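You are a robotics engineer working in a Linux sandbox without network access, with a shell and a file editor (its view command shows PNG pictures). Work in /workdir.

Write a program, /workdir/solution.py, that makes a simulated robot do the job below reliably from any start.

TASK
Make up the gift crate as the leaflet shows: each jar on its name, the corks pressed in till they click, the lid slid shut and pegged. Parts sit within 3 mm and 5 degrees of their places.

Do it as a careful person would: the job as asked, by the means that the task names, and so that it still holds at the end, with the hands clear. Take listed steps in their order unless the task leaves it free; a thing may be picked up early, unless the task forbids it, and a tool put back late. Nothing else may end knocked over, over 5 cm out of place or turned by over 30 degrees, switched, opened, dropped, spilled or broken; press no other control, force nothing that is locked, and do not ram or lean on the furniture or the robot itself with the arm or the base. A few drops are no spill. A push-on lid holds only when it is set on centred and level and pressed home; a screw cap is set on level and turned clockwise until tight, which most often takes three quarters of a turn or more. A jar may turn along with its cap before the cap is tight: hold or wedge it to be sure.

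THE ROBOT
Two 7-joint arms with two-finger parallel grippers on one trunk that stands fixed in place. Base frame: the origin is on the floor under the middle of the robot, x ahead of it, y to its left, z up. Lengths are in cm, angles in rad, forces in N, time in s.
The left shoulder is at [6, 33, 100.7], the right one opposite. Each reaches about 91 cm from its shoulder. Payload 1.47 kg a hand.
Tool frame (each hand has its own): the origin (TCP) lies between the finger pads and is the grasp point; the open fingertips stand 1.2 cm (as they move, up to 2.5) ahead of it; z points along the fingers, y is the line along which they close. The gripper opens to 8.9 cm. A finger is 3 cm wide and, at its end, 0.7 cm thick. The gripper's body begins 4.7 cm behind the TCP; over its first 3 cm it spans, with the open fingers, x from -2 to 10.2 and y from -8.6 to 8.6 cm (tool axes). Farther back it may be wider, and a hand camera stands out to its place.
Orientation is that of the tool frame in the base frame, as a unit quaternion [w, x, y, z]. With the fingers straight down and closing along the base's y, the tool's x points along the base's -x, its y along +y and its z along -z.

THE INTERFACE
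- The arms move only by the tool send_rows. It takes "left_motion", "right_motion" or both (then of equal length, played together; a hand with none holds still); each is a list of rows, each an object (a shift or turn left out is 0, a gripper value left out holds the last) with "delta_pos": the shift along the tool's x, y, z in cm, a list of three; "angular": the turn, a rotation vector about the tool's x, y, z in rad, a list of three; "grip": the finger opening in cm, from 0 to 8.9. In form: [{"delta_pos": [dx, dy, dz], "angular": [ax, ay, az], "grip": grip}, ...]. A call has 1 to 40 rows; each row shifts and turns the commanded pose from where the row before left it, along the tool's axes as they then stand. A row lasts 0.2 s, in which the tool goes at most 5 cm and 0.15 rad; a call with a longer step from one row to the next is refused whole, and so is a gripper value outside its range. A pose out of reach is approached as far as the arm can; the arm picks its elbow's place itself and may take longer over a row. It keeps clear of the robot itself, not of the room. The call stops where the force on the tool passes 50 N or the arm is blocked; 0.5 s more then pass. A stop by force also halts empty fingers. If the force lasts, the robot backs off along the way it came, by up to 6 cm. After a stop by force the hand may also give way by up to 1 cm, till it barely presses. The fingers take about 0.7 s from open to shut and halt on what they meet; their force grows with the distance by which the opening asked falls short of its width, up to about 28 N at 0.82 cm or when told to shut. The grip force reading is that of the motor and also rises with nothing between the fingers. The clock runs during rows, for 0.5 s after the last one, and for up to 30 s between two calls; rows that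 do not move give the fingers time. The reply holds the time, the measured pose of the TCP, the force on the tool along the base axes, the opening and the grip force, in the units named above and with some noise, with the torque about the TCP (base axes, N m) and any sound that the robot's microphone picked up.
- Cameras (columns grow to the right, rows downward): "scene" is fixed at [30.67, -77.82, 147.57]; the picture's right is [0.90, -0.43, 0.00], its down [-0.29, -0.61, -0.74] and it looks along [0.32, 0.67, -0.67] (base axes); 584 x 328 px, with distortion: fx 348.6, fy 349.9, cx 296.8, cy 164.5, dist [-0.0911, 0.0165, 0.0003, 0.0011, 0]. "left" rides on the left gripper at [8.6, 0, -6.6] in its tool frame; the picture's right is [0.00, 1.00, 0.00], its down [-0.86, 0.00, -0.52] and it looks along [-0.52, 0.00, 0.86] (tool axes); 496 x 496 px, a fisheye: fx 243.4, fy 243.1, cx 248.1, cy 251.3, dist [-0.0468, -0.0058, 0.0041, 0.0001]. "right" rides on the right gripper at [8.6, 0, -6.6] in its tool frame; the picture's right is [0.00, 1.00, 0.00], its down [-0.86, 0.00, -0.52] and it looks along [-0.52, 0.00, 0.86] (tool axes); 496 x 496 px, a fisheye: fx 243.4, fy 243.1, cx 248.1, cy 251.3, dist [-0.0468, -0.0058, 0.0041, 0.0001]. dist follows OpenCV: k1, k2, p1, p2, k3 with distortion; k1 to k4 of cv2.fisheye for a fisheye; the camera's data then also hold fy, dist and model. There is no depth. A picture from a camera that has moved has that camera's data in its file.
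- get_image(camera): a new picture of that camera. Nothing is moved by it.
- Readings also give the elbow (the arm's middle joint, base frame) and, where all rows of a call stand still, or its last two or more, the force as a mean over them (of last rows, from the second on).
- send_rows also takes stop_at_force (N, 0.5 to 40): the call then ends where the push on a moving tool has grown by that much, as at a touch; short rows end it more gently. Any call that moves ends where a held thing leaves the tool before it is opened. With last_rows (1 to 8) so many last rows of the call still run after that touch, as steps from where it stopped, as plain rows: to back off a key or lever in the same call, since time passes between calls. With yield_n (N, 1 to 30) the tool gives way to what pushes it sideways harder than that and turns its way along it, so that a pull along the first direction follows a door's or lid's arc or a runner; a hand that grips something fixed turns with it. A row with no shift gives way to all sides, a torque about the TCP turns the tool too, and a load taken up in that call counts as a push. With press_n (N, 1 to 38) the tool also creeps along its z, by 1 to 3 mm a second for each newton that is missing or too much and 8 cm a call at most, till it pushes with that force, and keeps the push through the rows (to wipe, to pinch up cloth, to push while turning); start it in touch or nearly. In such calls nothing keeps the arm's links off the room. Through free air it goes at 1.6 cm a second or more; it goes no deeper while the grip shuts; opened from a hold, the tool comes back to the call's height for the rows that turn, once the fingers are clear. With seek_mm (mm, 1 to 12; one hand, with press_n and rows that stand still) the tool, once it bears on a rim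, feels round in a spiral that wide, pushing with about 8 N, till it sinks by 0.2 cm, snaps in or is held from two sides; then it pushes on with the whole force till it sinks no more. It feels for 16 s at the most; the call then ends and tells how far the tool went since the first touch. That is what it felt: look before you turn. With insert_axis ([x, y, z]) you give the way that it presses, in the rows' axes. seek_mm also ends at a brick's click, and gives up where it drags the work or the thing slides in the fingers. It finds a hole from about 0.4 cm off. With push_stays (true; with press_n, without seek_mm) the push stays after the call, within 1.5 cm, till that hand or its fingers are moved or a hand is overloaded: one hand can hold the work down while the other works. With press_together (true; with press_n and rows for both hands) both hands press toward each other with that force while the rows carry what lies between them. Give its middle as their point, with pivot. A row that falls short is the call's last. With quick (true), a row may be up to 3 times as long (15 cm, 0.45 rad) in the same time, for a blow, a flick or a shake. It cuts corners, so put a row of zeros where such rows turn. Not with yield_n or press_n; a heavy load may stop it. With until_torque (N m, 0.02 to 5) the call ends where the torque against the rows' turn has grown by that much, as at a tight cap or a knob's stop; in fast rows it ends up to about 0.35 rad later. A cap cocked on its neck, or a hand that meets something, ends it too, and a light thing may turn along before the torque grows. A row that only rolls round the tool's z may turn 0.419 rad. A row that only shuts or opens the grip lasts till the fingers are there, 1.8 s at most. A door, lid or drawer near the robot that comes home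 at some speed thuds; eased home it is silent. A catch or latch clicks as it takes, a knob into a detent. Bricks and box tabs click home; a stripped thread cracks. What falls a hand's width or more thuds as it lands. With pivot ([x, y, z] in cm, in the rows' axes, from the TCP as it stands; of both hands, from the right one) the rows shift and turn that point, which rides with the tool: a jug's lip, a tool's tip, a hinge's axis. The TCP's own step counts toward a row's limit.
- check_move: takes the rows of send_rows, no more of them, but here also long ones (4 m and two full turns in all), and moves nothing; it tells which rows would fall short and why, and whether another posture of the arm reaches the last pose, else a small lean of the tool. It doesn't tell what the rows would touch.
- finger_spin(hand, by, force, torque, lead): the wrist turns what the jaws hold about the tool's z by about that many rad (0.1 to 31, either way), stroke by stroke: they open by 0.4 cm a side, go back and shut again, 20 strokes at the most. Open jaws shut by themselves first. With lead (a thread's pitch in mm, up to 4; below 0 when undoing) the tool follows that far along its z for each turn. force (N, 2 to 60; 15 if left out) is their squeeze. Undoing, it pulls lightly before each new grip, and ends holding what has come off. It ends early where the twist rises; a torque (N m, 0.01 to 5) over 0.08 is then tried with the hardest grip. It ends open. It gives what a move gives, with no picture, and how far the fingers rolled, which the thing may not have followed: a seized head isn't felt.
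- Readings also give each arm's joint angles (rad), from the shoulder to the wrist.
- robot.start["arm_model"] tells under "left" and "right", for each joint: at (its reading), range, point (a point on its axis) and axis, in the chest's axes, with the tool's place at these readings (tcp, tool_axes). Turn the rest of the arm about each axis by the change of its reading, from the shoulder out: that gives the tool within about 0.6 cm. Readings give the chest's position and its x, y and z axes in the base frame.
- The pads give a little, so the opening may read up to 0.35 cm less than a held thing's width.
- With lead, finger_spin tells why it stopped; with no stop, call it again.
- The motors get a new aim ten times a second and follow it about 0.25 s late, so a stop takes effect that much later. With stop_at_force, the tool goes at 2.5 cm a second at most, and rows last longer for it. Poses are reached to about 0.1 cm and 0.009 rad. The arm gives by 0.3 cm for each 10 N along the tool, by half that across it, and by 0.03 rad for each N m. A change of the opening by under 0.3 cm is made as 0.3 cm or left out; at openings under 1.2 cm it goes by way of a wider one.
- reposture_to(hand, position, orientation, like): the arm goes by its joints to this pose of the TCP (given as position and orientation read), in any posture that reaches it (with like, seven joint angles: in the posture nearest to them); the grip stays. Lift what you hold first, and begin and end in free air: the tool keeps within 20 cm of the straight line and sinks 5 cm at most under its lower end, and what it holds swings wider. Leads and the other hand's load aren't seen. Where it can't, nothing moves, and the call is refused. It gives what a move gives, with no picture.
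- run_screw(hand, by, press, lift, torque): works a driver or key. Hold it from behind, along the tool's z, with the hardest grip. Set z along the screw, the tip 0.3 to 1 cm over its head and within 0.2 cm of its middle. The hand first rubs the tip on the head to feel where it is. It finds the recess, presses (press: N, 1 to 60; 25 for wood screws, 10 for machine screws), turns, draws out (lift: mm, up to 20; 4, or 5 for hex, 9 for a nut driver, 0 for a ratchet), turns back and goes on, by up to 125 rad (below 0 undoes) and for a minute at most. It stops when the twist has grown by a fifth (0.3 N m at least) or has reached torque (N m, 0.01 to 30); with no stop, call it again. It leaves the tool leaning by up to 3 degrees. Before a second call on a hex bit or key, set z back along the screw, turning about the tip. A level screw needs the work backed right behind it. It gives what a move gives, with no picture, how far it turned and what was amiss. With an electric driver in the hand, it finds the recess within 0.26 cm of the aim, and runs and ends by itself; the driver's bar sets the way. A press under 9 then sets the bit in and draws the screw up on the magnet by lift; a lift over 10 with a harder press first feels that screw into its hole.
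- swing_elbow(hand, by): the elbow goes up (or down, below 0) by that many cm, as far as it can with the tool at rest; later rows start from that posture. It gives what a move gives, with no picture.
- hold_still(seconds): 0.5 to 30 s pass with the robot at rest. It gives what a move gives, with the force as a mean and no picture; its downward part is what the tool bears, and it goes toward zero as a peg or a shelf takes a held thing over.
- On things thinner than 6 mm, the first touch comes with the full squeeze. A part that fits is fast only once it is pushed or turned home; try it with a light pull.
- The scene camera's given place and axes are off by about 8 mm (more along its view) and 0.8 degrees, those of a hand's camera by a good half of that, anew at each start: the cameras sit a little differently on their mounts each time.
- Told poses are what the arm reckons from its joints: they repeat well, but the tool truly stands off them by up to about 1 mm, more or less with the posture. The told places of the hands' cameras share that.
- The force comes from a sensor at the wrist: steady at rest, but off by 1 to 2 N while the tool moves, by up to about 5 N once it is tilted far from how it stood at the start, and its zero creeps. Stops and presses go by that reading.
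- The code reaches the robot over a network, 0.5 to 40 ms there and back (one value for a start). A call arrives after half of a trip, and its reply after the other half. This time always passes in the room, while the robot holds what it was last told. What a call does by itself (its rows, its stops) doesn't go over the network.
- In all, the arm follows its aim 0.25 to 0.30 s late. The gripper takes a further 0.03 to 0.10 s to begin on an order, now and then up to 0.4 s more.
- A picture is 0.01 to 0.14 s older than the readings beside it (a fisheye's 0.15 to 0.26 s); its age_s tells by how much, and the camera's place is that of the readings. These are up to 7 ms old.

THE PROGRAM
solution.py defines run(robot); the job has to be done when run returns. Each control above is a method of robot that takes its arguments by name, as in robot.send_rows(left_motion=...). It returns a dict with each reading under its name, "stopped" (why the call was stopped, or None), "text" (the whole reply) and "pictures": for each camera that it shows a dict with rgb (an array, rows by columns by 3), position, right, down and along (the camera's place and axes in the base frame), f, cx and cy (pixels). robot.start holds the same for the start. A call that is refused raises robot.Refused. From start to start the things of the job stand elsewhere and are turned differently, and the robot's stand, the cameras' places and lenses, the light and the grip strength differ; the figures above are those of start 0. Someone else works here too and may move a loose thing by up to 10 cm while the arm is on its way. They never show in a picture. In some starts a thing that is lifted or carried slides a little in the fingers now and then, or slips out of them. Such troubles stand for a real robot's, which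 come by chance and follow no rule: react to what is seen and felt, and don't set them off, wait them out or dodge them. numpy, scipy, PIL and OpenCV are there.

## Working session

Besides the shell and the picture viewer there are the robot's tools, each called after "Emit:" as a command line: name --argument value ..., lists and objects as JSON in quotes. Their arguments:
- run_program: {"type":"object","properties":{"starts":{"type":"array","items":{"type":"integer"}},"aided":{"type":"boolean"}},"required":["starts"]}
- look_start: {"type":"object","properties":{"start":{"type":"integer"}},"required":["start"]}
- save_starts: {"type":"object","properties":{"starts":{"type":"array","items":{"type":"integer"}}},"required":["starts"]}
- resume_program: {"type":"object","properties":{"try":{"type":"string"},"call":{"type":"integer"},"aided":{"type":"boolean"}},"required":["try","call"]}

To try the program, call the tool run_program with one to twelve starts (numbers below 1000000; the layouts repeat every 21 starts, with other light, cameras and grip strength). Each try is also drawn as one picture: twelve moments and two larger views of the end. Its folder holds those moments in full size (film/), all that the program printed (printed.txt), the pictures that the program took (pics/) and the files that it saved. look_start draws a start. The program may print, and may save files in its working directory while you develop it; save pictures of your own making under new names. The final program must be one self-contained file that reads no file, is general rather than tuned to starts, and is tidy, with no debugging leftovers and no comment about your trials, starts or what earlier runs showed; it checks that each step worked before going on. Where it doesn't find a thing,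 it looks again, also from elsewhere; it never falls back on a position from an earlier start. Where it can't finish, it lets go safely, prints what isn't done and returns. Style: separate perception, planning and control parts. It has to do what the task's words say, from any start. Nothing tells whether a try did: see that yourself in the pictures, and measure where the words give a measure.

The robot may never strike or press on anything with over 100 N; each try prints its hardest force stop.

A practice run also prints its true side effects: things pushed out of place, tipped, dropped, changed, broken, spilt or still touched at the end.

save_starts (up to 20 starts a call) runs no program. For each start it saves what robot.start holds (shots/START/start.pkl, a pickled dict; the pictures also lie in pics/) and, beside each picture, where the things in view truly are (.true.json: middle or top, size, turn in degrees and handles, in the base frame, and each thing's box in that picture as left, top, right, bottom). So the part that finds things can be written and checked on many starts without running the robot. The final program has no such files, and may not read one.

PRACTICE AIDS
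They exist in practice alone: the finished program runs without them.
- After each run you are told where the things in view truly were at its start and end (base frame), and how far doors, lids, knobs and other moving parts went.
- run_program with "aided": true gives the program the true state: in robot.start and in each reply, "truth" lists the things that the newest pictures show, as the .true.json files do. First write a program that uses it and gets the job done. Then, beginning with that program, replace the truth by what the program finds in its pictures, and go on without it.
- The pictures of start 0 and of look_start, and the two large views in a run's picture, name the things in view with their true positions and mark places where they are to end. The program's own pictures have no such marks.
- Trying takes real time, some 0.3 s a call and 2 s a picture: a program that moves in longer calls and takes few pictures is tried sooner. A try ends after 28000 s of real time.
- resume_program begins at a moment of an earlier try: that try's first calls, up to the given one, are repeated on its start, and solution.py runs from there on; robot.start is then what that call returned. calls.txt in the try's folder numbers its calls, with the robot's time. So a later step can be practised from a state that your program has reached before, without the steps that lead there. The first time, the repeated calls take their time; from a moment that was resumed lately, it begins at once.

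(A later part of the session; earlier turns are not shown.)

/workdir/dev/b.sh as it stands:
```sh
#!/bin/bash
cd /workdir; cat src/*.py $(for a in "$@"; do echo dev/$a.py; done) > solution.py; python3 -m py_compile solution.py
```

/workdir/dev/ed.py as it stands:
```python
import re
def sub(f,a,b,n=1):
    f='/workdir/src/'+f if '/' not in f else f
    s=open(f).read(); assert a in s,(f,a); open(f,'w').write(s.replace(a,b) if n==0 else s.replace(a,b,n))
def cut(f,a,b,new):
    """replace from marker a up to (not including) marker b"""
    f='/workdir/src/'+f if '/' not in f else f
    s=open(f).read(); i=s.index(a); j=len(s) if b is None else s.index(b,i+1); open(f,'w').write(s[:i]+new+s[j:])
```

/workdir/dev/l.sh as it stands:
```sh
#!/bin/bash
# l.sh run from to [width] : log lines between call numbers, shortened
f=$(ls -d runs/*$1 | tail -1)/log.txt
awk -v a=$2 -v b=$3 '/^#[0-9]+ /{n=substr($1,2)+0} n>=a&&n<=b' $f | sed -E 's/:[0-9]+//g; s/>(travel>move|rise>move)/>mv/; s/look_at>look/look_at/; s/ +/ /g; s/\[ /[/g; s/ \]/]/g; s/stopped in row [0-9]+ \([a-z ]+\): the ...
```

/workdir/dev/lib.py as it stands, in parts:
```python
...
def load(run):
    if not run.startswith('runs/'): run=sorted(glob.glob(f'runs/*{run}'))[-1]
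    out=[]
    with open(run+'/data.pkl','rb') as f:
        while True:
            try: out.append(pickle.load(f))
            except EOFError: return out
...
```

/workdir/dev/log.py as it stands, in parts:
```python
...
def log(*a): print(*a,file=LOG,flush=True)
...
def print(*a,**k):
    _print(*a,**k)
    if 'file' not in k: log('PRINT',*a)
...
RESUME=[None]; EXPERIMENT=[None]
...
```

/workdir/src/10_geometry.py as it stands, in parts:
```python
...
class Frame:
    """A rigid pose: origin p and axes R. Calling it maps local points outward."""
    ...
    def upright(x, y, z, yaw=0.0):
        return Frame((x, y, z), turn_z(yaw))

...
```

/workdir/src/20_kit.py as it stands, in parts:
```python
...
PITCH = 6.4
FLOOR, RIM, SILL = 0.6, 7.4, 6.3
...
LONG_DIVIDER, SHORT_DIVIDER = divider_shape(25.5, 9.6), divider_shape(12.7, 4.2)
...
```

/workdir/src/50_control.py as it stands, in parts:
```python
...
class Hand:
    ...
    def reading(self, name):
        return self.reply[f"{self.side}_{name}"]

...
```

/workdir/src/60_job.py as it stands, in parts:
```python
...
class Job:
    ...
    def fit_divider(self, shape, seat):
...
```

```bash
cd /workdir && cat src/60_job.py
```

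```text
# ======================================================================================
# The job
# ======================================================================================

SET_DOWN_OFFSETS = list(product(np.arange(-0.5, 0.6, 0.25), repeat=2))
CORK_OFFSETS = list(product((-0.15, 0.0, 0.15), repeat=2))
JAR_DEPTHS, CORK_DEPTHS, PEG_DEPTHS = (1.4, 1.1, 0.9, 0.7), (1.0, 0.8, 0.6), (1.3, 1.0)
JAR_TOLERANCE = 0.14
TRIES = 4


class Job:
    def __init__(self, robot):
        self.scene = Scene()
        self.crate = self.scene.crate = self.scene.add("crate", CRATE, Frame.upright(70.0, 0.0, TABLE_TOP, -np.pi / 2))
        self.arms = Arms(robot, self.scene)
        self.eyes = Surveyor(self.arms, self.scene)
        self.base = self.crate    # what things are being put into: the crate, and at the end its lid
        self.origin = None        # where the thing in hand was taken from

    # ---- taking and leaving ----

    def take(self, hand, thing, grip, opening, depth):
        """Takes a thing with the tool at `grip` in its frame, after a last look from just above it."""
        view = hand.look((thing.frame @ grip).raised(depth + 2.5), opening)
        need(self.scene.track(view, thing) and not self.scene.missing(view), f"the {thing.name} or a neighbour has moved")
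        pose = thing.frame @ grip
        hand.move(pose.raised(depth + 1.0), pace=1.0)
        need(hand.creep(pose, 6.0), f"the fingers met something on their way to the {thing.name}")
        hand.grip(0.0)
        if abs(hand.opening - thing.shape.grip_width) > min(0.3, thing.shape.grip_width / 2):
            hand.grip(opening)
            raise Mishap(f"the fingers did not close on the {thing.name}")
        hand.hold, hand.held_width = grip.inverse(), hand.opening
        hand.hold.p[::2] -= pose.local(hand.pose.p)[::2]
        self.scene.held, self.origin = thing, thing.frame

    def leave(self, hand, slack=RELEASE_SLACK, carrier=None, rise=3.0):
        thing, hand.hold, self.scene.held = self.scene.held, None, None
        thing.set(thing.frame, carrier)
        hand.grip(hand.opening + slack)
        hand.rise(rise)

    def set_down(self, hand, frame):
        """Stands what the hand holds on the table or in its stand."""
        thing = self.scene.held
        hand.travel(frame.raised(3.0) @ hand.hold.inverse())
        if thing.shape.stand:
            self.eyes.check_hold(hand)
        pose = frame @ hand.hold.inverse()
        hand.move(pose.raised(3.0), pace=1.0)
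        if hand.creep(pose.raised(0.4), 3.0):
            hand.creep(pose.raised(-0.4), 3.0, 0.1)
        self.leave(hand, GRASP_SLACK)
        thing.set(frame)

    def aim(self, hand, place):
        """The tool's pose that has what it holds at a place in the crate."""
        return self.base.frame @ place @ hand.hold.inverse()

    def hover(self, hand, place, check_hold=True):
        """Brings what the hand holds over a place in the crate, following the crate if it has moved."""
        for _ in range(3):
            if self.scene.track(hand.look(self.aim(hand, place)), self.base):
                if check_hold:
                    self.eyes.check_hold(hand)
                return hand.move(self.aim(hand, place), pace=1.0)
            self.eyes.locate(self.crate, hand)
            self.arms.use(hand.side)
        raise Mishap("the crate can't be made out")

    def lower(self, hand, place, force):
        """Lowers what the hand holds onto a place till it bears; gives how far above the place it stays."""
        if hand.creep(self.aim(hand, place.raised(0.5)), force, 0.3):
            hand.creep(self.aim(hand, place.raised(-0.3)), force, 0.1)
        return self.above(hand, place)

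    def above(self, hand, place):
        return hand.pose.p[2] - self.aim(hand, place).p[2]

    # ---- round things ----

    def take_round(self, thing, plan):
        """Takes an upright round thing; gives the turn about its axis that it is to be set down with."""
        hand = self.arms.use(plan.side)
        thing.set(Frame(thing.frame.p), thing.carrier)
        self.take(hand, thing, round_grasp(thing.shape, np.zeros(3), plan, plan.take.yaw), plan.opening, plan.depth)
        hand.rise(1.5, 0.8)
        return hand, turn_z(plan.put.yaw - plan.take.yaw)

    def fetch(self, thing, foot, depths, offsets=((0.0, 0.0),), max_drop=0.0):
        """Takes a round thing that is to go to a foot in the crate; gives the hand and where to let go."""
        for _ in range(3):
            self.eyes.locate(thing)
            plan, spot = plan_move(self.scene, thing, self.base.frame @ Frame(foot), depths, offsets, max_drop)
            hand, spin = self.take_round(thing, need(plan, f"no way to bring the {thing.name} to its place"))
            if spot is None:
                axes = self.base.frame.R.T
                return hand, Frame(foot + axes @ plan.put.offset + UP * plan.put.drop, axes @ spin)
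            self.set_down(hand, Frame(spot, spin))
        raise Mishap(f"the {thing.name} could not be brought over")

    def bear_on(self, thing, opening, way=0.0):
        """Sets the fingertips of a hand on a thing's top; gives the hand."""
        plan = need(plan_press(self.scene, thing, opening, way), f"no way to get at the {thing.name}")
        hand = self.arms.use(plan.side)
        hand.travel(plan.pose.raised(3.0), grip=opening)
        need(not hand.creep(plan.pose.raised(0.7), 3.0) or not hand.creep(plan.pose.raised(-0.5), 3.0, 0.1),
             f"the {thing.name} is not under the fingers")
        return hand

    def measure_jar(self, jar):
        """Sees where a jar stands in the crate; gives the thing that makes its top."""
        scene = self.scene
        cork = scene.cork_on(jar)
        for back, yaw in ((6.0, None), (8.0, 0.6), (8.0, -0.6)):
            hand = self.arms.nearer(self.crate.frame.p * (1, 0, 0) + (0, 4 - jar.local.p[0], 0))
            view = hand.look_at(jar.frame.p, 20.0, yaw, back)
            if not scene.track(view, self.crate):
                self.eyes.locate(self.crate)
            elif scene.track(view, cork or jar, 1.1):
                jar.local = Frame((*(cork or jar).local.p[:2], FLOOR))
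                return cork or jar
        raise Mishap(f"the {jar.name} is not seen in its cell")

    # ---- the steps ----

    def wake(self):
        for hand in self.arms.hands.values():
            hand.reposture(PARKED[hand.side])

    def bring_crate_near(self):
        self.eyes.locate(self.crate)
        plan = plan_drag(self.scene)
        if plan:
            hand = self.arms.use(plan.side)
            self.take(hand, self.crate, plan.grip, plan.opening, 1.2)
            hand.creep(plan.journey[-1] @ hand.hold.inverse(), 15.0, 0.5, 0.02)
            self.leave(hand, 1.2)
            self.crate.set(Frame.upright(*self.crate.frame.p[:2], TABLE_TOP, self.crate.frame.yaw))
            self.eyes.locate(self.crate, hand)

    def fit_divider(self, shape, seat):
        divider = self.scene.loose(shape)[0]
        self.eyes.locate(divider)
        plan = need(plan_divider(self.scene, divider, seat), f"no way to fit the {divider.name}")
        above, askew, square, down = (self.crate.frame.inverse() @ frame for frame in plan.journey)
        hand = self.arms.use(plan.side)
        self.take(hand, divider, plan.grip, plan.opening, 1.8)
        hand.rise(2.5, 0.8)
        for _ in range(3):
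            self.hover(hand, above)
            if hand.creep(self.aim(hand, askew), 3.0, 0.4) and hand.creep(self.aim(hand, square), 10.0):
                self.scene.track(hand.look(), self.crate)
                hand.move(self.aim(hand, square), pace=1.0)
                if self.lower(hand, down, 6.0) < 0.3:
                    self.leave(hand, 1.3, self.crate)
                    divider.local = down
                    return
            hand.rise(-self.above(hand, above), 0.5)
        raise Mishap(f"the {divider.name} did not go down its guides")

    def pack_jar(self, name):
        jar = self.scene.of(JARS[name])[0]
        hand, place = self.fetch(jar, CELLS[name], JAR_DEPTHS, SET_DOWN_OFFSETS, 0.45)
        for failed in (False, True, True):
            self.hover(hand, place.raised(RIM + 0.9 - FLOOR), failed)
            if hand.creep(self.aim(hand, place.raised(1.2)), 5.0, 0.5):
                hand.move(self.aim(hand, place.raised(1.0)), pace=1.0)
                hand.creep(self.aim(hand, place.raised(-0.1 if place.p[2] < FLOOR + 0.1 else 0.0)), 3.0, 0.12)
                self.leave(hand, carrier=self.crate, rise=4.0)
                jar.local = Frame((*place.p[:2], FLOOR))
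                return
        raise Mishap(f"the {jar.name} caught on its way in")

    def centre_jar(self, name):
        """The fingers leave no room to set a jar down in the middle of every cell, so it is drawn there by its top."""
        jar = self.scene.of(JARS[name])[0]
        drag = way = np.zeros(3)
        for count in range(5):
            top = self.measure_jar(jar)
            lag, way = drag - way, self.crate.frame(CELLS[name]) - jar.frame.p
            if np.linalg.norm(way) < JAR_TOLERANCE * (1 + 0.15 * count):
                return
            drag = way + (np.clip(lag + 0.7 * way, -0.3, 0.3) if count else 0.1 * unit(way))
            hand = self.bear_on(top, 2.4, drag)
            hand.press(4.0, 1.0, drag)
            hand.rise(3.0)
        raise Mishap(f"the {jar.name} stays off its name")

    def set_cork(self, name):
        cork, jar = self.scene.loose(CORK)[0], self.scene.of(JARS[name])[0]
        seat = jar.local.p + UP * (OPEN_HEIGHT - CORK_PLUG + 0.15)
        hand, place = self.fetch(cork, seat, CORK_DEPTHS, CORK_OFFSETS)
        for failed in (False, True, True):
            self.hover(hand, place.raised(4.2), failed)
            hand.creep(self.aim(hand, place.raised(1.2)), 5.0, 0.5)
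            if self.lower(hand, place, 6.0) < 0.35:
                self.leave(hand, carrier=self.crate)
                cork.local = Frame(seat)
                return
        raise Mishap(f"the cork does not enter the {jar.name}")

    def press_cork(self, name):
        jar = self.scene.of(JARS[name])[0]
        cork = self.measure_jar(jar)
        hand = self.bear_on(cork, 0.0)
        heard = hand.clicks
        for force in (20.0, 30.0, 37.0):
            hand.press(force)
            if hand.clicks > heard:
                break
        hand.rise(3.0)
        need(hand.clicks > heard, f"the cork of the {jar.name} did not click")
        cork.local = jar.local.raised(OPEN_HEIGHT - CORK_PLUG)

    def brace(self, hand):
        """Stands shut fingers just behind the crate's high end, so that it can't slide away from the lid."""
        def pose():
            tips = self.crate.frame((CRATE.plan[:, 0].min() - FINGER_THICK - 0.25, 0.0, 4.7))
            return need(plan_touch(hand.side, tips, self.crate.frame.yaw + np.pi / 2), "the crate's end is out of reach")

        need(self.scene.track(hand.look_at(self.crate.frame.p, 24.0), self.crate), "the crate has moved")
        hand.travel(pose().raised(5.0), grip=0.0)
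        need(hand.creep(pose(), 4.0, 0.5), "the fingers met something behind the crate")

    def start_lid(self):
        """Lays the lid's leading edge on the crate's low end and feeds it into the grooves till they carry it."""
        def along(out, up):
            return self.aim(hand, LID_SHUT.shifted((out, 0.0, up)))

        lid = self.scene.of(LID)[0]
        self.eyes.locate(self.crate)
        self.eyes.locate(lid)
        plan = need(plan_lid(self.scene, lid), "no way to bring the lid to the crate")
        hand = self.arms.use(plan.side)
        self.take(hand, lid, plan.grip, plan.opening, 1.4)
        hand.rise(2.0, 0.6)
        for sink in (0.05, 0.3, -0.15):
            hand.travel(along(LID_TRAVEL + 2.0, 0.7))
            self.eyes.check_hold(hand)
            self.brace(self.arms.other(hand))
            hand.move(along(LID_TRAVEL + 2.0, 0.7), pace=1.0)
            if hand.creep(along(LID_TRAVEL - 1.3, 0.7), 3.0, 0.2):
                hand.creep(along(LID_TRAVEL - 1.3, -sink), 4.0, 0.1)
                if hand.creep(along(LID_TRAVEL - 4.0, -sink), 4.0, 0.15) and hand.creep(along(LID_TRAVEL - 9.0, 0.0), 5.0):
                    self.leave(hand, 1.2, self.crate)
                    lid.local = LID_SHUT.shifted((LID_TRAVEL - 9.0, 0.0, 0.0))
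                    return
            hand.creep(along(LID_TRAVEL + 2.0, 0.0), 10.0)
        raise Mishap("the lid does not enter its grooves")

    def shut_lid(self):
        """Pushes the lid home with one finger; ungripped, it follows its grooves without wedging."""
        lid = self.scene.of(LID)[0]
        for _ in range(3):
            view = self.arms.hands["right"].look_at(lid.frame((2.0, 0, 0)), 20.0)
            if not self.scene.track(view, self.crate):
                self.eyes.locate(self.crate)
                continue
            need(self.scene.track(view, lid), "the lid is not in its grooves")
            out = lid.local.p[0] - LID_SHUT.p[0]
            if out < 0.15:
                self.base = lid
                return
            plan = need(plan_lid(self.scene, lid), "no way to get at the lid")
            hand = self.arms.hands[plan.side]
            self.brace(self.arms.other(hand))
            start, end = (self.crate.frame @ LID_SHUT.shifted((x, 0.0, 0.2)) @ plan.grip for x in (out, -1.6))
            hand.travel(start.raised(3.0), grip=plan.opening)
            need(hand.creep(start), "the fingers met something on their way to the lid")
            for _ in range(4):
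                hand.creep(end, 7.0, 0.5)
                left = (hand.pose.p - end.p) @ self.crate.frame.R[:, 0]
                hand.move(end.shifted((left + 0.6) * self.crate.frame.R[:, 0]), pace=0.5)
                if left < 1.0:
                    break
            lid.local = LID_SHUT.shifted((max(0.0, left - 0.7), 0.0, 0.0))
            hand.rise(3.0)
            self.arms.use(hand.side)
        raise Mishap("the lid does not shut")

    def set_peg(self, hole):
        peg = self.scene.loose(PEG)[0]
        hand, place = self.fetch(peg, np.array([BAR_X, hole[1], BAR_TOP - PEG_SHANK]), PEG_DEPTHS)
        for _ in range(3):
            self.hover(hand, place.raised(PEG_SHANK + 1.2))
            if self.lower(hand, place, 4.0) > PEG_SHANK - 0.6:
                hand.press(10.0, seek_mm=5.0)
            if self.above(hand, place) < PEG_SHANK - 0.6:
                hand.press(10.0, 1.0 + 1.5 * max(0.0, self.above(hand, place)))
            if self.above(hand, place) < 0.45:
                self.leave(hand, 0.8, self.crate)
                return
            hand.rise(PEG_SHANK + 1.2 - self.above(hand, place), 0.5)
        raise Mishap("the peg does not go into its hole")

    def steps(self):
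        """The leaflet's steps in order, as (what it is, method, arguments)."""
        steps = [("getting ready", self.wake)]
        steps += [(f"calibrating the {side} camera", self.eyes.calibrate, side) for side in SIDES[::-1]]
        steps += [("finding the parts", self.eyes.survey), ("bringing the crate within reach", self.bring_crate_near),
                  ("the long divider", self.fit_divider, LONG_DIVIDER, Frame((0, 0, FLOOR)))]
        steps += [(f"short divider {k + 2}", self.fit_divider, SHORT_DIVIDER, Frame.upright(k * PITCH, 0, FLOOR, np.pi / 2))
                  for k in (-1, 0, 1)]
        steps += [("bringing the crate within reach", self.bring_crate_near)]
        for name in CELLS:
            steps += [(f"the {name} jar", step, name) for step in (self.pack_jar, self.centre_jar)]
        for name in FRONT_ROW:
            steps += [(f"the {name} jar's cork", step, name) for step in (self.set_cork, self.press_cork)]
        steps += [("the last check of the jars", self.centre_jar, name) for name in CELLS]
        steps += [("the lid", self.start_lid), ("the lid", self.shut_lid)]
        return steps + [(f"peg {k + 1}", self.set_peg, hole) for k, hole in enumerate(HOLES)]

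    def let_go(self):
        """Puts back what is in a hand, and takes both hands out of the way."""
        for hand in sorted(self.arms.hands.values(), key=lambda hand: hand.hold is not None):
            if hand.hold:
                self.set_down(hand, self.origin)
            hand.park()

    def attempt(self, what, step, *arguments):
        """Tries a step several times; tells whether it worked."""
        for count in range(TRIES + 1):
            try:
                if count:
                    self.let_go()
                if count < TRIES:
                    step(*arguments)
                    return True
            except Mishap as mishap:
                print(f"Trouble with {what}: {mishap}.")
        return False

    def run(self):
        steps = self.steps()
        while steps and self.attempt(*steps[0]):
            steps.pop(0)
        self.attempt("clearing the hands", self.let_go)
        undone = ", ".join(dict.fromkeys(what for what, *_ in steps))
        print(f"Not done: {undone}." if steps else "The crate is made up.")


def run(robot):
    Job(robot).run()
```

```bash
cd /workdir && cat dev/log.py dev/lib.py dev/skip.py dev/pv.py
```

```text
# dev wrappers: log every call, keep every picture
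import pickle,time,inspect,traceback
np.set_printoptions(precision=2,suppress=True,linewidth=170)
LOG=open('log.txt','w'); PICS=open('data.pkl','wb'); NP=[0]; TRUTH=[None]; NCALL=[0]
def log(*a): print(*a,file=LOG,flush=True)
_print=print
def print(*a,**k):
    _print(*a,**k)
    if 'file' not in k: log('PRINT',*a)
def where():
    return '>'.join([f'{f.function}:{f.lineno}' if f.function not in('send','call','attempt','run','wrapped') else '' for f in inspect.stack(0)[2:9] if f.function not in('send','call','attempt','run','wrapped','<module>','_run_code')][::-1])
def things(o):
    t=o.get('truth'); return None if t is None else (t if isinstance(t,list) else t['things'])
class Spy:
    def __init__(s,r): s.r=r; s.start=r.start; s.Refused=r.Refused; s.job=None
    def get_image(s,camera):
        o=s.r.get_image(camera=camera); NCALL[0]+=1; h=s.job.arms.hands[camera]; sc=s.job.scene
        pic=dict(o['pictures'][camera]); pic['rgb']=cv2.imencode('.png',np.ascontiguousarray(pic['rgb']))[1]
        pickle.dump(dict(n=NP[0],side=camera,pic=pic,p=h.pose.p,opening=h.opening,err=h.mount_error,truth=things(o),where=where(),
            hold=None if not h.hold else (sc.held.name,h.hold.p,h.hold.R),state=state(s.job),things=[(t.name,t.frame.p,t.frame.R,t.packed) for t in sc.things]),PICS); PICS.flush()
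        x=''
        if things(o):
            TRUTH[0]=things(o)
            h=next((q for q in s.job.arms.hands.values() if q.hold),h)
            if h.hold:
                c=sc.held.frame([0,0,np.mean([0,sc.held.shape.heights[1]])])
                T=[t for t in things(o) if sc.held.name in t['name']]
                if T: t=min(T,key=lambda t:np.linalg.norm(t['centre']-c)); x=f"held {sc.held.name} off {(t['centre']-c)@turn_z(h.pose.yaw)} tilt {t.get('tilt')}"
        log(f'#{NCALL[0]} PIC {NP[0]} {camera[0]} {where()}',x); NP[0]+=1
        return o
    def __getattr__(s,n):
        def f(**k):
            o=getattr(s.r,n)(**k); NCALL[0]+=1
            side=k.get('hand') or ('left' if 'left_motion' in k else 'right')
            w,x,y,z=o[side+'_orientation']; a=np.degrees(tool_angles(Rotation.from_quat([x,y,z,w]).as_matrix()))
            extra=' '.join(l for l in o['text'].split('\n') if any(q in l.lower() for q in('sound','click','thud','heard','seek','felt','sank','short of')))
            log(f"#{NCALL[0]} {o['time_s']:.0f}s {side[0]} {where()} p{np.array(o[side+'_position'])} a{np.round(a)} F{np.array(o[side+'_wrist_force'])} w{o[side+'_grip_width']} g{o[side+'_grasp_force']}",o['stopped'] or '',extra)
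            return o
        return f
def wrap_fn(name,show):
    fn=globals()[name]
    def wrapped(*a,**k):
        t=time.process_time(); r=fn(*a,**k); log('  ',name,show(r,*a),'%.1fs'%(time.process_time()-t)); return r
    globals()[name]=wrapped
def dg(x): return int(round(np.degrees(x)))
wrap_fn('plan_transfer',lambda o,*a:o and '%s c%.1f ln%d s%+.1f d%.1f y%d>%d off%s dr%.2f'%(o.side,o.cost,dg(o.lean),o.shift,o.depth,dg(o.take.yaw),dg(o.put.yaw),o.put.offset[:2],o.put.drop))
wrap_fn('plan_rigid',lambda o,*a:o and f'{o.side} c{o.cost:.1f} {o.grip.p} {np.degrees(tool_angles(o.grip.R))} to {o.journey[-1].p}')
wrap_fn('plan_press',lambda o,*a:o and f'{o.side} c{o.cost:.1f} ln{dg(o.lean)} y{dg(o.yaw)} {a[3:]}')
wrap_fn('calibrate',lambda r,*a:f'{r[0][:3]} {np.degrees(r[0][3:])} {r[1].p} sh{r[2]:.2f} {a[2:]}')
_Fit=Fit
class Fit(_Fit):
    def __init__(s,views,shape,frame,*a,**k):
        _Fit.__init__(s,views,shape,frame,*a,**k); x=''
        if TRUTH[0] and shape is not CORK:
            c=s.frame([0.4 if shape is CRATE else 0,0,shape.heights[1]/2]); t=min(TRUTH[0],key=lambda t:np.linalg.norm(t['centre']-c)); x=f"{t['name']} err {(c-t['centre'])[:2]}"
        log(f'   fit {shape.colour}{shape.radius:.0f} {s.frame.p} y{np.degrees(s.frame.yaw):.1f} t{np.degrees(s.frame.tilt):.1f} moved {s.frame.p-frame.p} n{s.count} sh{s.share:.2f} dbt{s.doubt.max():.2f}',x)
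def state(job):
    sc=job.scene; F=lambda f:None if f is None else (f.p,f.R); SO=lambda L:[(F(s.frame),s.half,s.round) for s in L]
    return dict(things=[(t.name,F(t.local),t.packed,t.lost,SO(t.stand)) for t in sc.things],fixtures=SO(sc.fixtures),base=job.base.name,
        held=sc.things.index(sc.held) if sc.held else None,origin=F(job.origin),
        hands={k:(h.mount_error,h.height_error,F(h.pose),F(h.hold),h.opening) for k,h in job.arms.hands.items()})
def shape_of(n): return {'crate':CRATE,'cork':CORK,'lid':LID,'long divider':LONG_DIVIDER,'short divider':SHORT_DIVIDER,'peg':PEG}.get(n) or JARS[n.split()[0]]
def restore(job,st):
    sc=job.scene; SO=lambda L:[Solid(Frame(*f),h,r) for f,h,r in L]; sc.things=[sc.crate]; sc.fixtures=SO(st['fixtures'])
    for n,f,packed,lost,stand in st['things']:
        t=sc.crate if n=='crate' else sc.add(n,shape_of(n),Frame())
        t.local,t.carrier,t.lost,t.stand=Frame(*f),sc.crate if packed else None,lost,SO(stand)
        if n==st['base']: job.base=t
    for k,h in job.arms.hands.items(): h.mount_error,h.height_error=st['hands'][k][:2]; h.aimed=h.pose
class DevJob(Job):
    first=0; last=999; skip=False
    def steps(s):
        s.all=Job.steps(s); return s.all[s.first:s.last]
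    def let_go(s):
        s.note(); Job.let_go(s)
    def note(s):
        pickle.dump(dict(call=NCALL[0],step=s.k,state=state(s)),STATES); STATES.flush(); log('STEP',s.k,s.all[s.k][0],'after call',NCALL[0])
    def attempt(s,what,step,*a):
        if step!=s.let_go: s.k=s.k+1 if hasattr(s,'k') else s.first; s.note()
        return Job.attempt(s,what,step,*a)
STATES=open('states.pkl','wb')
RESUME=[None]; EXPERIMENT=[None]
def run(robot):
    spy=Spy(robot); job=spy.job=DevJob(spy)
    if RESUME[0]:
        folder,call=RESUME[0][:2]
        with open('/workdir/runs/'+folder+'/states.pkl','rb') as f:
            while True:
                d=pickle.load(f)
                if d['call']==call: break
        restore(job,d['state']); job.first=d['step']; NCALL[0]=call
        if len(RESUME[0])>2: job.last=RESUME[0][2]
    try: EXPERIMENT[0](job) if EXPERIMENT[0] else job.run()
    except Exception as e:
        log(traceback.format_exc())
        try:
            for s in SIDES: spy.get_image(s)
        except Exception: pass
        print('FAILED',repr(e),traceback.extract_tb(e.__traceback__)[-1].name,'call',NCALL[0])
    print('cpu %.0f pics %d calls %d'%(time.process_time(),NP[0],NCALL[0]))
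import glob,pickle,time,sys
for _f in sorted(glob.glob('/workdir/src/*.py')): exec(compile(open(_f).read(),_f,'exec'))
np.set_printoptions(precision=3,suppress=True,linewidth=170)
def mkview(d,err=np.zeros(6)): return View(d['pic'],d['read'][d['side']+'_position'],d['read'][d['side']+'_grip_width'],err)
def truth(d,name):
    T=d['truth'] if isinstance(d['truth'],list) else d['truth']['things']
    return [t for t in T if t['name']==name]
def draw(view,items,scale=2,blockers=(),mask=False,crop=None):
    im=cv2.resize(np.clip(view.rgb*1.3,0,255).astype(np.uint8),None,fx=scale,fy=scale,interpolation=cv2.INTER_CUBIC)
    pts=[]
    for shape,frame in items:
        m=Matches(view,shape,frame,2,blockers); ok=m.agreeing(frame); uv=(view.project(frame(m.points))+0.5)*scale-0.5; pts.append(uv)
        for p,o in zip(uv,ok): cv2.circle(im,tuple(np.round(p*8).astype(int)),8,(0,255,0) if o else (255,0,255),-1,cv2.LINE_AA,3)
    if mask:
        for s in gripper_solids(view.opening):
            c=s.placed(view.tool).corners()
            for i in range(8):
                for j in (1,2,4):
                    if not i&j: cv2.polylines(im,[np.round((view.project(line(c[i],c[i|j],0.5))+.5)*scale).astype(np.int32)],False,(0,255,255),1)
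    if crop is not None:
        c=np.round((view.project(crop[0])+.5)*scale).astype(int); r=crop[1]
        im=np.pad(im,((r,r),(r,r),(0,0)))[max(c[1],0):max(c[1],0)+2*r,max(c[0],0):max(c[0],0)+2*r]
    return im
def sheet(f,ims,cols):
    H=max(i.shape[0] for i in ims);W=max(i.shape[1] for i in ims)
    ims=[np.pad(i,((0,H-i.shape[0]),(0,W-i.shape[1]),(0,0))) for i in ims]
    while len(ims)%cols: ims.append(ims[0]*0)
    cv2.imwrite(f,np.ascontiguousarray(np.vstack([np.hstack(ims[j:j+cols]) for j in range(0,len(ims),cols)])[...,::-1]))
def load(run):
    if not run.startswith('runs/'): run=sorted(glob.glob(f'runs/*{run}'))[-1]
    out=[]
    with open(run+'/data.pkl','rb') as f:
        while True:
            try: out.append(pickle.load(f))
            except EOFError: return out
def V(d):
    pic=dict(d['pic']); pic['rgb']=cv2.imdecode(pic['rgb'],1); return View(pic,d['p'],d['opening'],d['err'])
def shape_of(n): return {'crate':CRATE,'cork':CORK,'lid':LID,'long divider':LONG_DIVIDER,'short divider':SHORT_DIVIDER,'peg':PEG}.get(n) or JARS[n.split()[0]]
def S(d):
    sc=Scene(); st=d.get('state')
    if not st:
        for n,p,R,packed in d['things']:
            t=sc.add(n,shape_of(n),Frame(p,R)); t.stand=[]
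            if n=='crate': sc.crate=t
            if packed: t.set(Frame(p,R),sc.crate)
        if d['hold']: sc.held=min([t for t in sc.things if t.name==d['hold'][0]],key=lambda t:np.linalg.norm(t.frame.p-d['p']))
        return sc
    SO=lambda L:[Solid(Frame(*f),h,r) for f,h,r in L]; sc.fixtures=SO(st['fixtures'])
    for n,f,packed,lost,stand in st['things']:
        t=sc.add(n,shape_of(n),Frame())
        if n=='crate': sc.crate=t
        t.local,t.carrier,t.lost,t.stand=Frame(*f),sc.crate if packed else None,lost,SO(stand)
    if st['held'] is not None: sc.held=sc.things[st['held']]
    return sc
def holder(d):
    """side, tool frame, hold, opening of the hand that holds"""
    for k,(e,h,pose,hold,op) in d['state']['hands'].items():
        if hold: return k,Frame(*pose),Frame(*hold),op
def raw(v,scale=1): return cv2.resize(np.clip(v.rgb*1.2,0,255).astype(np.uint8),None,fx=scale,fy=scale,interpolation=cv2.INTER_CUBIC)
# statistics: after a drop take some pictures and go on without the thing
_attempt=DevJob.attempt
def attempt(s,what,step,*a):
    def guarded(*a):
        try: return step(*a)
        except IndexError: return
        except Mishap as m:
            if 'slipped' not in str(m): raise
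            t=[t for t in s.scene.things if t.lost][0]; print('DROP',what,m,'call',NCALL[0],t.frame.p)
            s.note(); h=s.arms.nearer(t.frame.p); p=np.r_[t.frame.p[:2],TABLE_TOP]
            for hh,yaw,back in ((26,None,0),(20,0.7,8),(20,-0.7,8)): h.look_at(p,hh,yaw,back)
            for q in TRUTH[0] or []:
                if t.name in q['name']: log('TRUTH',q)
            s.scene.things.remove(t)
    if step==s.let_go: return _attempt(s,what,step,*a)
    return _attempt(s,what,guarded,*a)
DevJob.attempt=attempt
# pv.py run scale cols n1 n2 ... : show logged pictures
exec(open('/workdir/dev/lib.py').read())
D=load(sys.argv[1]); ims=[]
for n in sys.argv[4:]:
    im=raw(V(D[int(n)]),float(sys.argv[2])); cv2.putText(im,n,(5,20),0,0.7,(255,255,0),2); ims.append(im)
sheet('v/a.png',ims,int(sys.argv[3]))
```

```bash
cd /workdir && grep -n "PRINT" runs/017_start8/log.txt | head; grep -n "STEP" runs/017_start8/log.txt | head -12; ls runs/017_start8; n=$(grep -m1 -B3 "PRINT" runs/017_start8/log.txt | grep -o '^#[0-9]*' | tail -1 | tr -d '#'); dev/l.sh 017_start8 $((n-32)) $((n+1)) 230
```

```text
178:PRINT Trouble with short divider 1: a move of the right arm was refused: it found no way there; nothing moved.
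204:PRINT Trouble with short divider 1: a move of the right arm was refused: it found no way there; nothing moved.
229:PRINT Trouble with short divider 1: a move of the right arm was refused: it found no way there; nothing moved.
253:PRINT Trouble with short divider 1: a move of the right arm was refused: it found no way there; nothing moved.
266:PRINT Not done: short divider 1, short divider 2, short divider 3, bringing the crate within reach, the pesto jar, the olive jar, the pepper jar, the honey jar, the salt jar, the chilli jar, the juniper jar, the saffron jar, the salt jar's cork, the chilli jar's cork, the juniper jar's cork, the saffron jar's cork, the last check of the jars, the lid, peg 1, peg 2.
267:PRINT cpu 18 pics 41 calls 164
1:STEP 0 getting ready after call 0
4:STEP 1 calibrating the right camera after call 2
41:STEP 2 calibrating the left camera after call 18
79:STEP 3 finding the parts after call 35
118:STEP 4 bringing the crate within reach after call 54
135:STEP 5 the long divider after call 66
164:STEP 6 short divider 1 after call 88
179:STEP 6 short divider 1 after call 98
205:STEP 6 short divider 1 after call 118
230:STEP 6 short divider 1 after call 137
254:STEP 6 short divider 1 after call 155
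264:STEP 6 short divider 1 after call 163
calls.txt
data.pkl
film
film.png
log.txt
pics
printed.txt
solution.py
states.pkl
#66 PIC 23 r bring_crate_near>locate>look_at 
 fit wood16 [72.09 -3.8 74] y-84.0 t0.0 moved [-0.06 -0.05 0] n508 sh1.00 dbt0.01 gift crate err [-0.07 -0]
STEP 5 the long divider after call 66
#67 130s r look_at>mv p[49.85 -10.7 88.44] a[12 10 -0] F[-0.3 -0.1 0.1] w8.87 g0.1 
#68 PIC 24 r fit_divider>locate>look_at 
 fit wood13 [57.04 -9.04 74.4] y-67.1 t0.0 moved [0.04 0.04 0] n119 sh1.00 dbt0.11 long divider err [-0.06 0.06]
 plan_rigid left c0.3 [-0.84 0 4.61] [0 20 0] to [72.09 -3.8 74.6] 0.0s
#69 133s r use>park>mv p[57.97 -42.02 96.04] a[0 6 0] F[-0.2 0 -0.3] w8.87 g0.1 
#70 138s l take>look>mv p[56.74 -8.23 83.27] a[-67 20 0] F[0.1 0.2 -0.2] w2.03 g0.0 
#71 PIC 25 l fit_divider>take>look 
 fit wood13 [57.08 -8.83 74.4] y-67.5 t0.0 moved [0.04 0.21 0] n95 sh1.00 dbt0.08 long divider err [-0.02 0.27]
#72 139s l fit_divider>take>move p[56.81 -8.04 81.78] a[-68 20 0] F[0.1 0.1 0.3] w2.03 g0.0 
#73 143s l fit_divider>take>creep p[56.79 -8.02 79.01] a[-68 20 0] F[0.1 0.1 0] w2.03 g0.1 
#74 144s l fit_divider>take>grip p[56.8 -8.02 79.01] a[-68 20 0] F[0.2 0.2 0] w0.29 g25.6 
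#75 146s l fit_divider>mv p[56.8 -8.04 81.54] a[-68 20 0] F[0 0.2 -0.4] w0.29 g25.6 
#76 150s l hover>look>mv p[71.76 -3 87.47] a[-67 20 0] F[0.1 0.3 -0.2] w0.29 g25.4 
#77 PIC 26 l fit_divider>hover>look held long divider off [0.2 -0.08 0.04] tilt 0
 fit wood16 [72.17 -3.64 74] y-84.3 t0.0 moved [0.08 0.16 0] n344 sh0.99 dbt0.01 gift crate err [0.01 0.16]
#78 154s r check_hold>look>mv p[55.57 -11.46 86.07] a[25 51 0] F[-1.6 0 -0.6] w8.87 g0.0 
#79 PIC 27 r fit_divider>hover>check_hold>look held long divider off [0.2 -0.08 0.04] tilt 0
 fit wood13 [72.13 -3.87 82.62] y-67.2 t0.4 moved [0.02 -0.06 -0] n91 sh0.76 dbt0.08 long divider err [0.04 0.12]
#80 155s l fit_divider>hover>move p[71.84 -2.7 87.75] a[-67 20 0] F[0.1 0 -0.4] w0.29 g25.1 
#81 158s l fit_divider>creep p[71.85 -2.74 84.04] a[-67 20 0] F[0.3 0.4 -0.2] w0.29 g25.6 
#82 161s l fit_divider>creep p[72.12 -2.68 84.07] a[-84 20 -0] F[0.2 0.3 -0.3] w0.29 g25.0 
#83 PIC 28 l fit_divider>look held long divider off [0.03 -0.01 0.27] tilt 0
 fit wood16 [72.17 -3.55 74] y-84.5 t0.0 moved [0 0.1 0] n273 sh0.83 dbt0.02 gift crate err [0.01 0.26]
#84 162s l fit_divider>move p[72.07 -2.61 84.08] a[-84 20 -0] F[0.3 -0.8 -0.1] w0.29 g25.2 
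#85 166s l fit_divider>lower>creep p[72.1 -2.56 79.92] a[-84 20 -0] F[0.2 0.2 -0.1] w0.29 g25.1 
#86 169s l fit_divider>lower>creep p[72.1 -2.58 79.2] a[-84 20 -0] F[0.4 -0.3 1.3] w0.29 g25.4 
#87 170s l fit_divider>leave>grip p[72.09 -2.58 79.11] a[-84 20 -0] F[0.3 0.2 0.1] w1.6 g0.1 
#88 172s l fit_divider>leave>mv p[72.1 -2.61 82.11] a[-84 20 -0] F[0.2 0.2 -0.2] w1.6 g0.3 
STEP 6 short divider 1 after call 88
#89 176s l use>park>mv p[58.03 42.04 95.93] a[0 6 0] F[0.4 0.2 0] w1.6 g0.2 
#90 179s r look_at>mv p[50.24 -35.59 88.51] a[-2 10 0] F[-0.4 0.1 -0.2] w8.87 g0.1 
#91 PIC 29 r fit_divider>locate>look_at 
 fit wood6 [57.56 -35.84 74.4] y-2.4 t0.0 moved [-0.05 -0.04 0] n64 sh1.00 dbt0.07 short divider err [-0.14 0.06]
 plan_rigid right c0.4 [-3.21 0 4.37] [0 5 0] to [71.56 2.82 74.6] 0.0s
#92 181s r take>look>mv p[54.35 -35.68 83.14] a[-2 5 -0] F[-0.4 0.2 -0.2] w1.96 g0.1 
#93 PIC 30 r fit_divider>take>look 
 fit wood6 [57.58 -35.81 74.4] y-2.4 t0.0 moved [0.02 0.03 0] n62 sh1.00 dbt0.06 short divider err [-0.12 0.09]
#94 183s r fit_divider>take>move p[54.37 -35.7 81.66] a[-2 5 -0] F[-0.3 -0.1 0.1] w1.96 g0.1 
#95 186s r fit_divider>take>creep p[54.38 -35.68 78.89] a[-2 5 -0] F[-0.4 -0.3 -0.1] w1.96 g0.0 
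#96 188s r fit_divider>take>grip p[54.38 -35.68 78.89] a[-3 5 -0] F[-0.5 -0.2 -0.1] w0.29 g24.4 
#97 190s r fit_divider>mv p[54.4 -35.65 81.33] a[-3 5 -0] F[-0.2 -0.1 -0.6] w0.29 g24.2 
#98 194s r hover>look>mv p[62.13 -15.88 87.36] a[17 5 -0] F[-0.5 0.2 -0.3] w0.29 g25.0 
PRINT Trouble with short divider 1: a move of the right arm was refused: it found no way there; nothing moved.
STEP 6 short divider 1 after call 98
#99 198s r let_go>set_down>mv p[54.36 -35.68 81.83] a[-2 5 -0] F[-0.5 0 -0.3] w0.29 g24.8 
```

```bash
cd /workdir && for s in 13 19 23 14; do echo == $s; grep "PRINT" runs/017_start$s/log.txt | cut -c1-150 | head -8; done
```

```text
== 13
PRINT Trouble with finding the parts: a wood part is nowhere to be seen.
PRINT Trouble with finding the parts: a wood part is nowhere to be seen.
PRINT Trouble with the pesto jar: the pesto jar or a neighbour has moved.
PRINT Trouble with the pesto jar: no way to bring the pesto jar to its place.
PRINT Trouble with the pesto jar: no way to bring the pesto jar to its place.
PRINT Trouble with the pesto jar: no way to bring the pesto jar to its place.
PRINT Not done: the pesto jar, the olive jar, the pepper jar, the honey jar, the salt jar, the chilli jar, the juniper jar, the saffron jar, the salt 
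PRINT cpu 37 pics 94 calls 273
== 19
PRINT Trouble with finding the parts: a wood part is nowhere to be seen.
PRINT Trouble with finding the parts: a wood part is nowhere to be seen.
PRINT Trouble with finding the parts: a wood part is nowhere to be seen.
PRINT Trouble with finding the parts: a wood part is nowhere to be seen.
PRINT Not done: finding the parts, bringing the crate within reach, the long divider, short divider 1, short divider 2, short divider 3, the pesto jar
PRINT cpu 34 pics 100 calls 231
== 23
PRINT Trouble with finding the parts: a chilli part is nowhere to be seen.
PRINT Trouble with finding the parts: a chilli part is nowhere to be seen.
PRINT Trouble with finding the parts: a chilli part is nowhere to be seen.
PRINT Trouble with the long divider: the long divider or a neighbour has moved.
PRINT Trouble with the long divider: the long divider or a neighbour has moved.
PRINT Trouble with the long divider: the long divider or a neighbour has moved.
PRINT Trouble with the long divider: the long divider or a neighbour has moved.
PRINT Not done: the long divider, short divider 1, short divider 2, short divider 3, bringing the crate within reach, the pesto jar, the olive jar, th
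== 14
PRINT Trouble with the saffron jar: no way to bring the saffron jar to its place.
PRINT Trouble with the saffron jar: no way to bring the saffron jar to its place.
PRINT Trouble with the saffron jar: no way to bring the saffron jar to its place.
PRINT Trouble with the saffron jar: no way to bring the saffron jar to its place.
PRINT Not done: the saffron jar, the salt jar's cork, the chilli jar's cork, the juniper jar's cork, the saffron jar's cork, the last check of the jar
PRINT cpu 44 pics 82 calls 353
```

```bash
cd /workdir && sed -n '95,101p' runs/017_start8/calls.txt | cut -c1-400; ls runs/017_start8/pics | head -5; cat runs/017_start8/pics/$(ls runs/017_start8/pics | grep json | sed -n 32p) | cut -c1-900; python3 -c "
import pickle,glob
f=glob.glob('shots/*/start.pkl')[0]
d=pickle.load(open(f,'rb'))
print(d.keys()); import pprint; pprint.pprint(d['arm_model'],width=200)
"
```

```text
95 186.3 s send_rows
96 187.7 s send_rows
97 189.9 s send_rows
98 193.6 s send_rows
99 197.8 s send_rows
100 202.4 s send_rows
101 204.2 s send_rows
000_left.json
000_left.png
000_right.json
000_right.png
000_scene.json
{"position": [72.6, -8.59, 93.35], "right": [-0.9953, -0.0967, 0.003], "down": [-0.0944, 0.9779, 0.1868], "along": [-0.0209, 0.1857, -0.9824], "f": 243.4, "cx": 248.1, "cy": 251.3, "fy": 243.1, "dist": [-0.0468, -0.0058, 0.0041, 0.0001], "model": "fisheye", "age_s": 0.227}
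dict_keys(['stopped', 'text', 'time_s', 'left_position', 'left_orientation', 'left_wrist_force', 'left_wrist_torque', 'left_grip_width', 'left_grasp_force', 'left_joint angles', 'left_elbow', 'right_position', 'right_orientation', 'right_wrist_force', 'right_wrist_torque', 'right_grip_width', 'right_grasp_force', 'right_joint angles', 'right_elbow', 'chest position', 'chest axes', 'pictures', 'arm_model'])
{'left': {'at': [1.06552, -0.50789, -0.57578, 2.04867, -0.26843, 1.53048, -2.58134],
          'axis': [[0.0, 0.0, -1.0], [0.8751, 0.484, 0.0], [0.2354, -0.4256, -0.8738], [0.5037, 0.8223, -0.2648], [-0.8463, 0.5312, 0.0397], [0.5316, 0.847, 0.0002], [-0.0006, 0.0002, 1.0]],
          'point': [[6.0, 33.0, 0.0], [6.0, 33.0, 0.0], [-0.9, 45.47, 25.6], [3.47, 43.49, 27.74], [33.8, 26.88, 33.85], [33.8, 26.88, 33.85], [40.24, 22.83, 24.16]],
          'range': [[-3.05433, 3.05433], [-2.02458, 2.05949], [-3.05433, 3.05433], [-0.05236, 3.15905], [-3.05433, 3.05433], [-1.65806, 3.10669], [-3.05433, 3.05433]],
          'slides': [False, False, False, False, False, False, False],
          'tcp': [40.25, 22.83, 9.18],
          'tool_axes': [[-1.0, 0.0003, -0.0006], [0.0003, 1.0, -0.0002], [0.0006, -0.0002, -1.0]]},
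 'right': {'at': [-0.95766, 0.69831, 1.48632, 1.66557, -0.7025, 1.44164, -2.53369],
           'axis': [[0.0, 0.0, 1.0], [0.8178, 0.5755, 0.0], [0.37, -0.5258, 0.7659], [-0.3702, 0.6727, 0.6406], [0.8133, 0.568, -0.1264], [-0.5726, 0.8198, -0.0003], [0.0022, 0.0011, -1.0]],
           'point': [[6.0, -33.0, 0.0], [6.0, -33.0, 0.0], [16.84, -48.41, 22.44], [21.31, -45.67, 22.16], [52.65, -29.89, 23.7], [52.65, -29.89, 23.7], [58.9, -25.53, 14.02]],
           'range': [[-3.05433, 3.05433], [-2.02458, 2.05949], [-3.05433, 3.05433], [-0.05236, 3.15905], [-3.05433, 3.05433], [-1.65806, 3.10669], [-3.05433, 3.05433]],
           'slides': [False, False, False, False, False, False, False],
           'tcp': [58.93, -25.52, -0.96],
           'tool_axes': [[-1.0, -0.0018, -0.0022], [-0.0018, 1.0, 0.0011], [0.0022, 0.0011, -1.0]]}}
```

```bash
cd /workdir && python3 - <<'E'
exec(open('dev/ed.py').read())
sub('dev/log.py',"""            o=getattr(s.r,n)(**k); NCALL[0]+=1
""","""            try: o=getattr(s.r,n)(**k)
            except s.Refused as e:
                log('REFUSED',n,{a:np.round(b,2) if a in('position','orientation','like') else b for a,b in k.items() if 'motion' not in a},e); raise
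            NCALL[0]+=1; LAST[0]=o
            if n=='check_move': log(f'#{NCALL[0]} check',o['text']); return o
""")
sub('dev/log.py',"""g{o[side+'_grasp_force']}",o['stopped']""","""g{o[side+'_grasp_force']} J{np.round(o[side+'_joint angles'],1)}",o['stopped']""")
sub('dev/log.py',"NCALL=[0]\n","NCALL=[0]; LAST=[None]\n")
sub('dev/l.sh',"s/:[0-9]+//g;","s/:[0-9]+//g; '\"${5:-s/J\\[[^]]*\\]//;}\"'")
E
cat dev/l.sh | tail -1 | cut -c1-200
cat > dev/rs.py <<'E'
RESUME[0]=('017_start8',88)
def ex(job):
    for h in job.arms.hands.values(): log(h.side,h.reading('joint angles'))
    try: job.fit_divider(SHORT_DIVIDER, Frame.upright(-PITCH, 0, FLOOR, np.pi / 2))
    except Mishap as m: log(m); log(LAST[0]['text'])
EXPERIMENT[0]=ex
E
dev/b.sh log rs
```

```text
awk -v a=$2 -v b=$3 '/^#[0-9]+ /{n=substr($1,2)+0} n>=a&&n<=b' $f | sed -E 's/:[0-9]+//g; '"${5:-s/J\[[^]]*\]//;}"' s/>(travel>move|rise>move)/>mv/; s/look_at>look/look_at/; s/ +/ /g; s/\[ /[/g; s/ \]
```

Emit:
resume_program --try "017_start8" --call 88 --aided true

```text
start 8: the program ran to its end; ended at 194 s after 11 calls; force stops 0; side effects: taster short2 is still touched; picture: runs/018_start8/film.png
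truly, at the start (base frame, cm): gift crate middle [72.2, -4.2, 77.7], turned -88.0 degrees; long divider middle [57.1, -9.1, 76.2], turned -67.0 degrees; short divider middle [58.1, -27.1, 76.2], turned -2.0 degrees; short divider middle [57.9, -31.5, 76.2], turned -2.0 degrees; short divider middle [57.7, -35.9, 76.2], turned -2.0 degrees; pesto jar middle [83.6, 35.3, 76.6], turned -98.0 degrees; olive jar middle [74.6, 33.8, 76.6], turned -97.0 degrees; pepper jar middle [77.9, 26.2, 76.6], turned -77.0 degrees; honey jar middle [74.6, 17.8, 76.6], turned -63.0 degrees; salt jar middle [67.2, 40.8, 76.1], turned -112.0 degrees; chilli jar middle [67.0, 30.6, 76.1], turned -108.0 degrees; juniper jar middle [67.4, 22.0, 76.1], turned -91.0 degrees; saffron jar middle [66.3, 14.7, 76.1], turned -109.0 degrees; sliding lid middle [74.1, -38.1, 75.0], turned -90.0 degrees; lid peg middle [57.2, -48.8, 76.6], turned -68.0 degrees; lid peg middle [60.9, -47.3, 76.6], turned -68.0 degrees
truly, at the end (base frame, cm): gift crate middle [72.2, -4.1, 77.7], turned -84.0 degrees; long divider middle [72.2, -3.6, 76.4], turned -84.0 degrees; short divider middle [58.1, -27.1, 76.2], turned -3.0 degrees; short divider middle [57.9, -31.5, 76.2], turned -3.0 degrees; short divider middle [65.2, -14.8, 84.5], turned 17.0 degrees; pesto jar middle [83.6, 35.3, 76.6], turned -98.0 degrees; olive jar middle [74.6, 33.8, 76.6], turned -97.0 degrees; pepper jar middle [77.9, 26.2, 76.6], turned -77.0 degrees; honey jar middle [74.6, 17.8, 76.6], turned -63.0 degrees; salt jar middle [67.2, 40.8, 76.1], turned -112.0 degrees; chilli jar middle [67.0, 30.6, 76.1], turned -108.0 degrees; juniper jar middle [67.4, 22.0, 76.1], turned -91.0 degrees; saffron jar middle [66.3, 14.7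, 76.1], turned -109.0 degrees; sliding lid middle [74.1, -38.1, 75.0], turned -90.0 degrees; lid peg middle [57.2, -48.8, 76.6], turned -68.0 degrees; lid peg middle [60.9, -47.3, 76.6], turned -68.0 degrees
cpu 1 pics 2 calls 98
```

```bash
cd /workdir && cut -c1-330 runs/018_start8/log.txt | sed -E 's/ +/ /g'
```

```text
left [0.229, 1.133, 0.419, 0.843, -0.077, 1.033, -1.056]
right [-0.579, 0.71, 1.208, 2.499, 0.644, -0.806, -0.977]
#89 176s l nearer:1339>use:1335>park:1312>travel:1283>move:1268 p[58.14 42.08 95.95] a[-0. 6. 0.] F[0.4 0.2 0. ] w1.6 g0.0 J[-0.2 0.1 0. 1.9 0. 1. -0.2] 
#90 179s r locate:1375>look_at:1321>look:1316>travel:1283>move:1268 p[ 50.18 -35.56 88.46] a[-1. 10. 0.] F[-0.3 0. -0.4] w8.87 g0.1 J[-1. 0.7 1.3 1.9 2.3 -1. -2.4] 
#91 PIC 0 r ex:1896>fit_divider:1588>locate:1375>look_at:1321>look:1317 
 fit wood6 [ 57.58 -35.81 74.4 ] y-2.5 t0.0 moved [-0.03 -0.01 0. ] n63 sh1.00 dbt0.08 short divider err [-0.12 0.09]
 plan_rigid right c0.4 [-3.21 0. 4.37] [0. 5. 0.] to [71.56 2.82 74.6 ] 0.0s
#92 181s r fit_divider:1592>take:1468>look:1316>travel:1283>move:1268 p[ 54.34 -35.68 83.15] a[-3. 5. 0.] F[-0.4 0. -0.1] w1.96 g0.2 J[-0.7 0.9 1.1 1.6 2.2 -1.1 -2.4] 
#93 PIC 1 r ex:1896>fit_divider:1592>take:1468>look:1317 
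 fit wood6 [ 57.58 -35.85 74.4 ] y-2.5 t0.0 moved [ 0. -0.04 0. ] n62 sh1.00 dbt0.06 short divider err [-0.12 0.05]
#94 183s r ex:1896>fit_divider:1592>take:1471>move:1268 p[ 54.34 -35.77 81.63] a[-3. 5. 0.] F[-0.5 -0.1 0. ] w1.96 g0.1 J[-0.7 0.9 1.1 1.7 2.2 -1.1 -2.4] 
#95 186s r ex:1896>fit_divider:1592>take:1472>creep:1289 p[ 54.4 -35.76 78.81] a[-3. 5. 0.] F[-0.4 -0.3 0. ] w1.96 g0.0 J[-0.7 1. 1.1 1.7 2.1 -1. -2.4] 
#96 188s r ex:1896>fit_divider:1592>take:1473>grip:1299 p[ 54.41 -35.77 78.83] a[-3. 5. -0.] F[-0.5 0. 0. ] w0.29 g24.6 J[-0.7 1. 1.1 1.7 2.1 -1. -2.4] 
#97 190s r ex:1896>fit_divider:1593>rise:1273>move:1268 p[ 54.35 -35.74 81.34] a[-3. 5. -0.] F[-0.3 0.1 -0.5] w0.29 g25.0 J[-0.7 0.9 1.1 1.7 2.2 -1.1 -2.4] 
#98 194s r fit_divider:1595>hover:1507>look:1316>travel:1283>move:1268 p[ 62.07 -15.83 87.12] a[17. 5. 0.] F[-0.1 -0.1 -0.3] w0.29 g24.6 J[ 0.2 1.3 1.2 0.4 2. -1.6 -2.9] 
REFUSED reposture_to {'hand': 'right', 'position': array([68.91, 1.07, 87.33]), 'orientation': array([-0.01, 0.96, 0.29, 0.04]), 'like': array([ 0.5 , 0.4 , 0. , 1.8 , 0. , 0.9 , -0.09])} it found no way there; nothing moved
a move of the right arm was refused: it found no way there; nothing moved
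time_s: 193.6
left_position: [58.11, 42.06, 95.93]
left_orientation: [0.0, 0.999, 0.0, 0.052]
left_wrist_force: [0.1, 0.2, -0.1]
left_wrist_torque: [-0.03, 0.03, -0.01]
left_grip_width: 1.6
left_grasp_force: 0.0
left_joint angles: [-0.202, 0.129, 0.024, 1.936, 0.019, 0.976, -0.188]
left_elbow: [14.81, 34.7, 129.09]
right_position: [62.07, -15.83, 87.12]
right_orientation: [-0.008, 0.988, 0.148, 0.044]
right_wrist_force: [-0.1, -0.1, -0.3]
right_wrist_torque: [0.0, -0.01, -0.02]
right_grip_width: 0.29
right_grasp_force: 24.6
right_joint angles: [0.159, 1.321, 1.18, 0.393, 2.007, -1.569, -2.918]
right_elbow: [33.69, -23.61, 106.01]
right hand out of reach, approached as far as the arm can: row 15 (row 15: joint 6 at its end (1 is at the shoulder); short by 0.8 cm and 0.017 rad)
right joints allow a turn about the tool's z of: [5.934, -0.175]
chest position: [0.0, -0.0, 100.69]
chest axes: [[1.0, 0.0001, 0.0001], [-0.0001, 1.0, 0.0], [-0.0001, 0.0, 1.0]]
PRINT cpu 1 pics 2 calls 98
```

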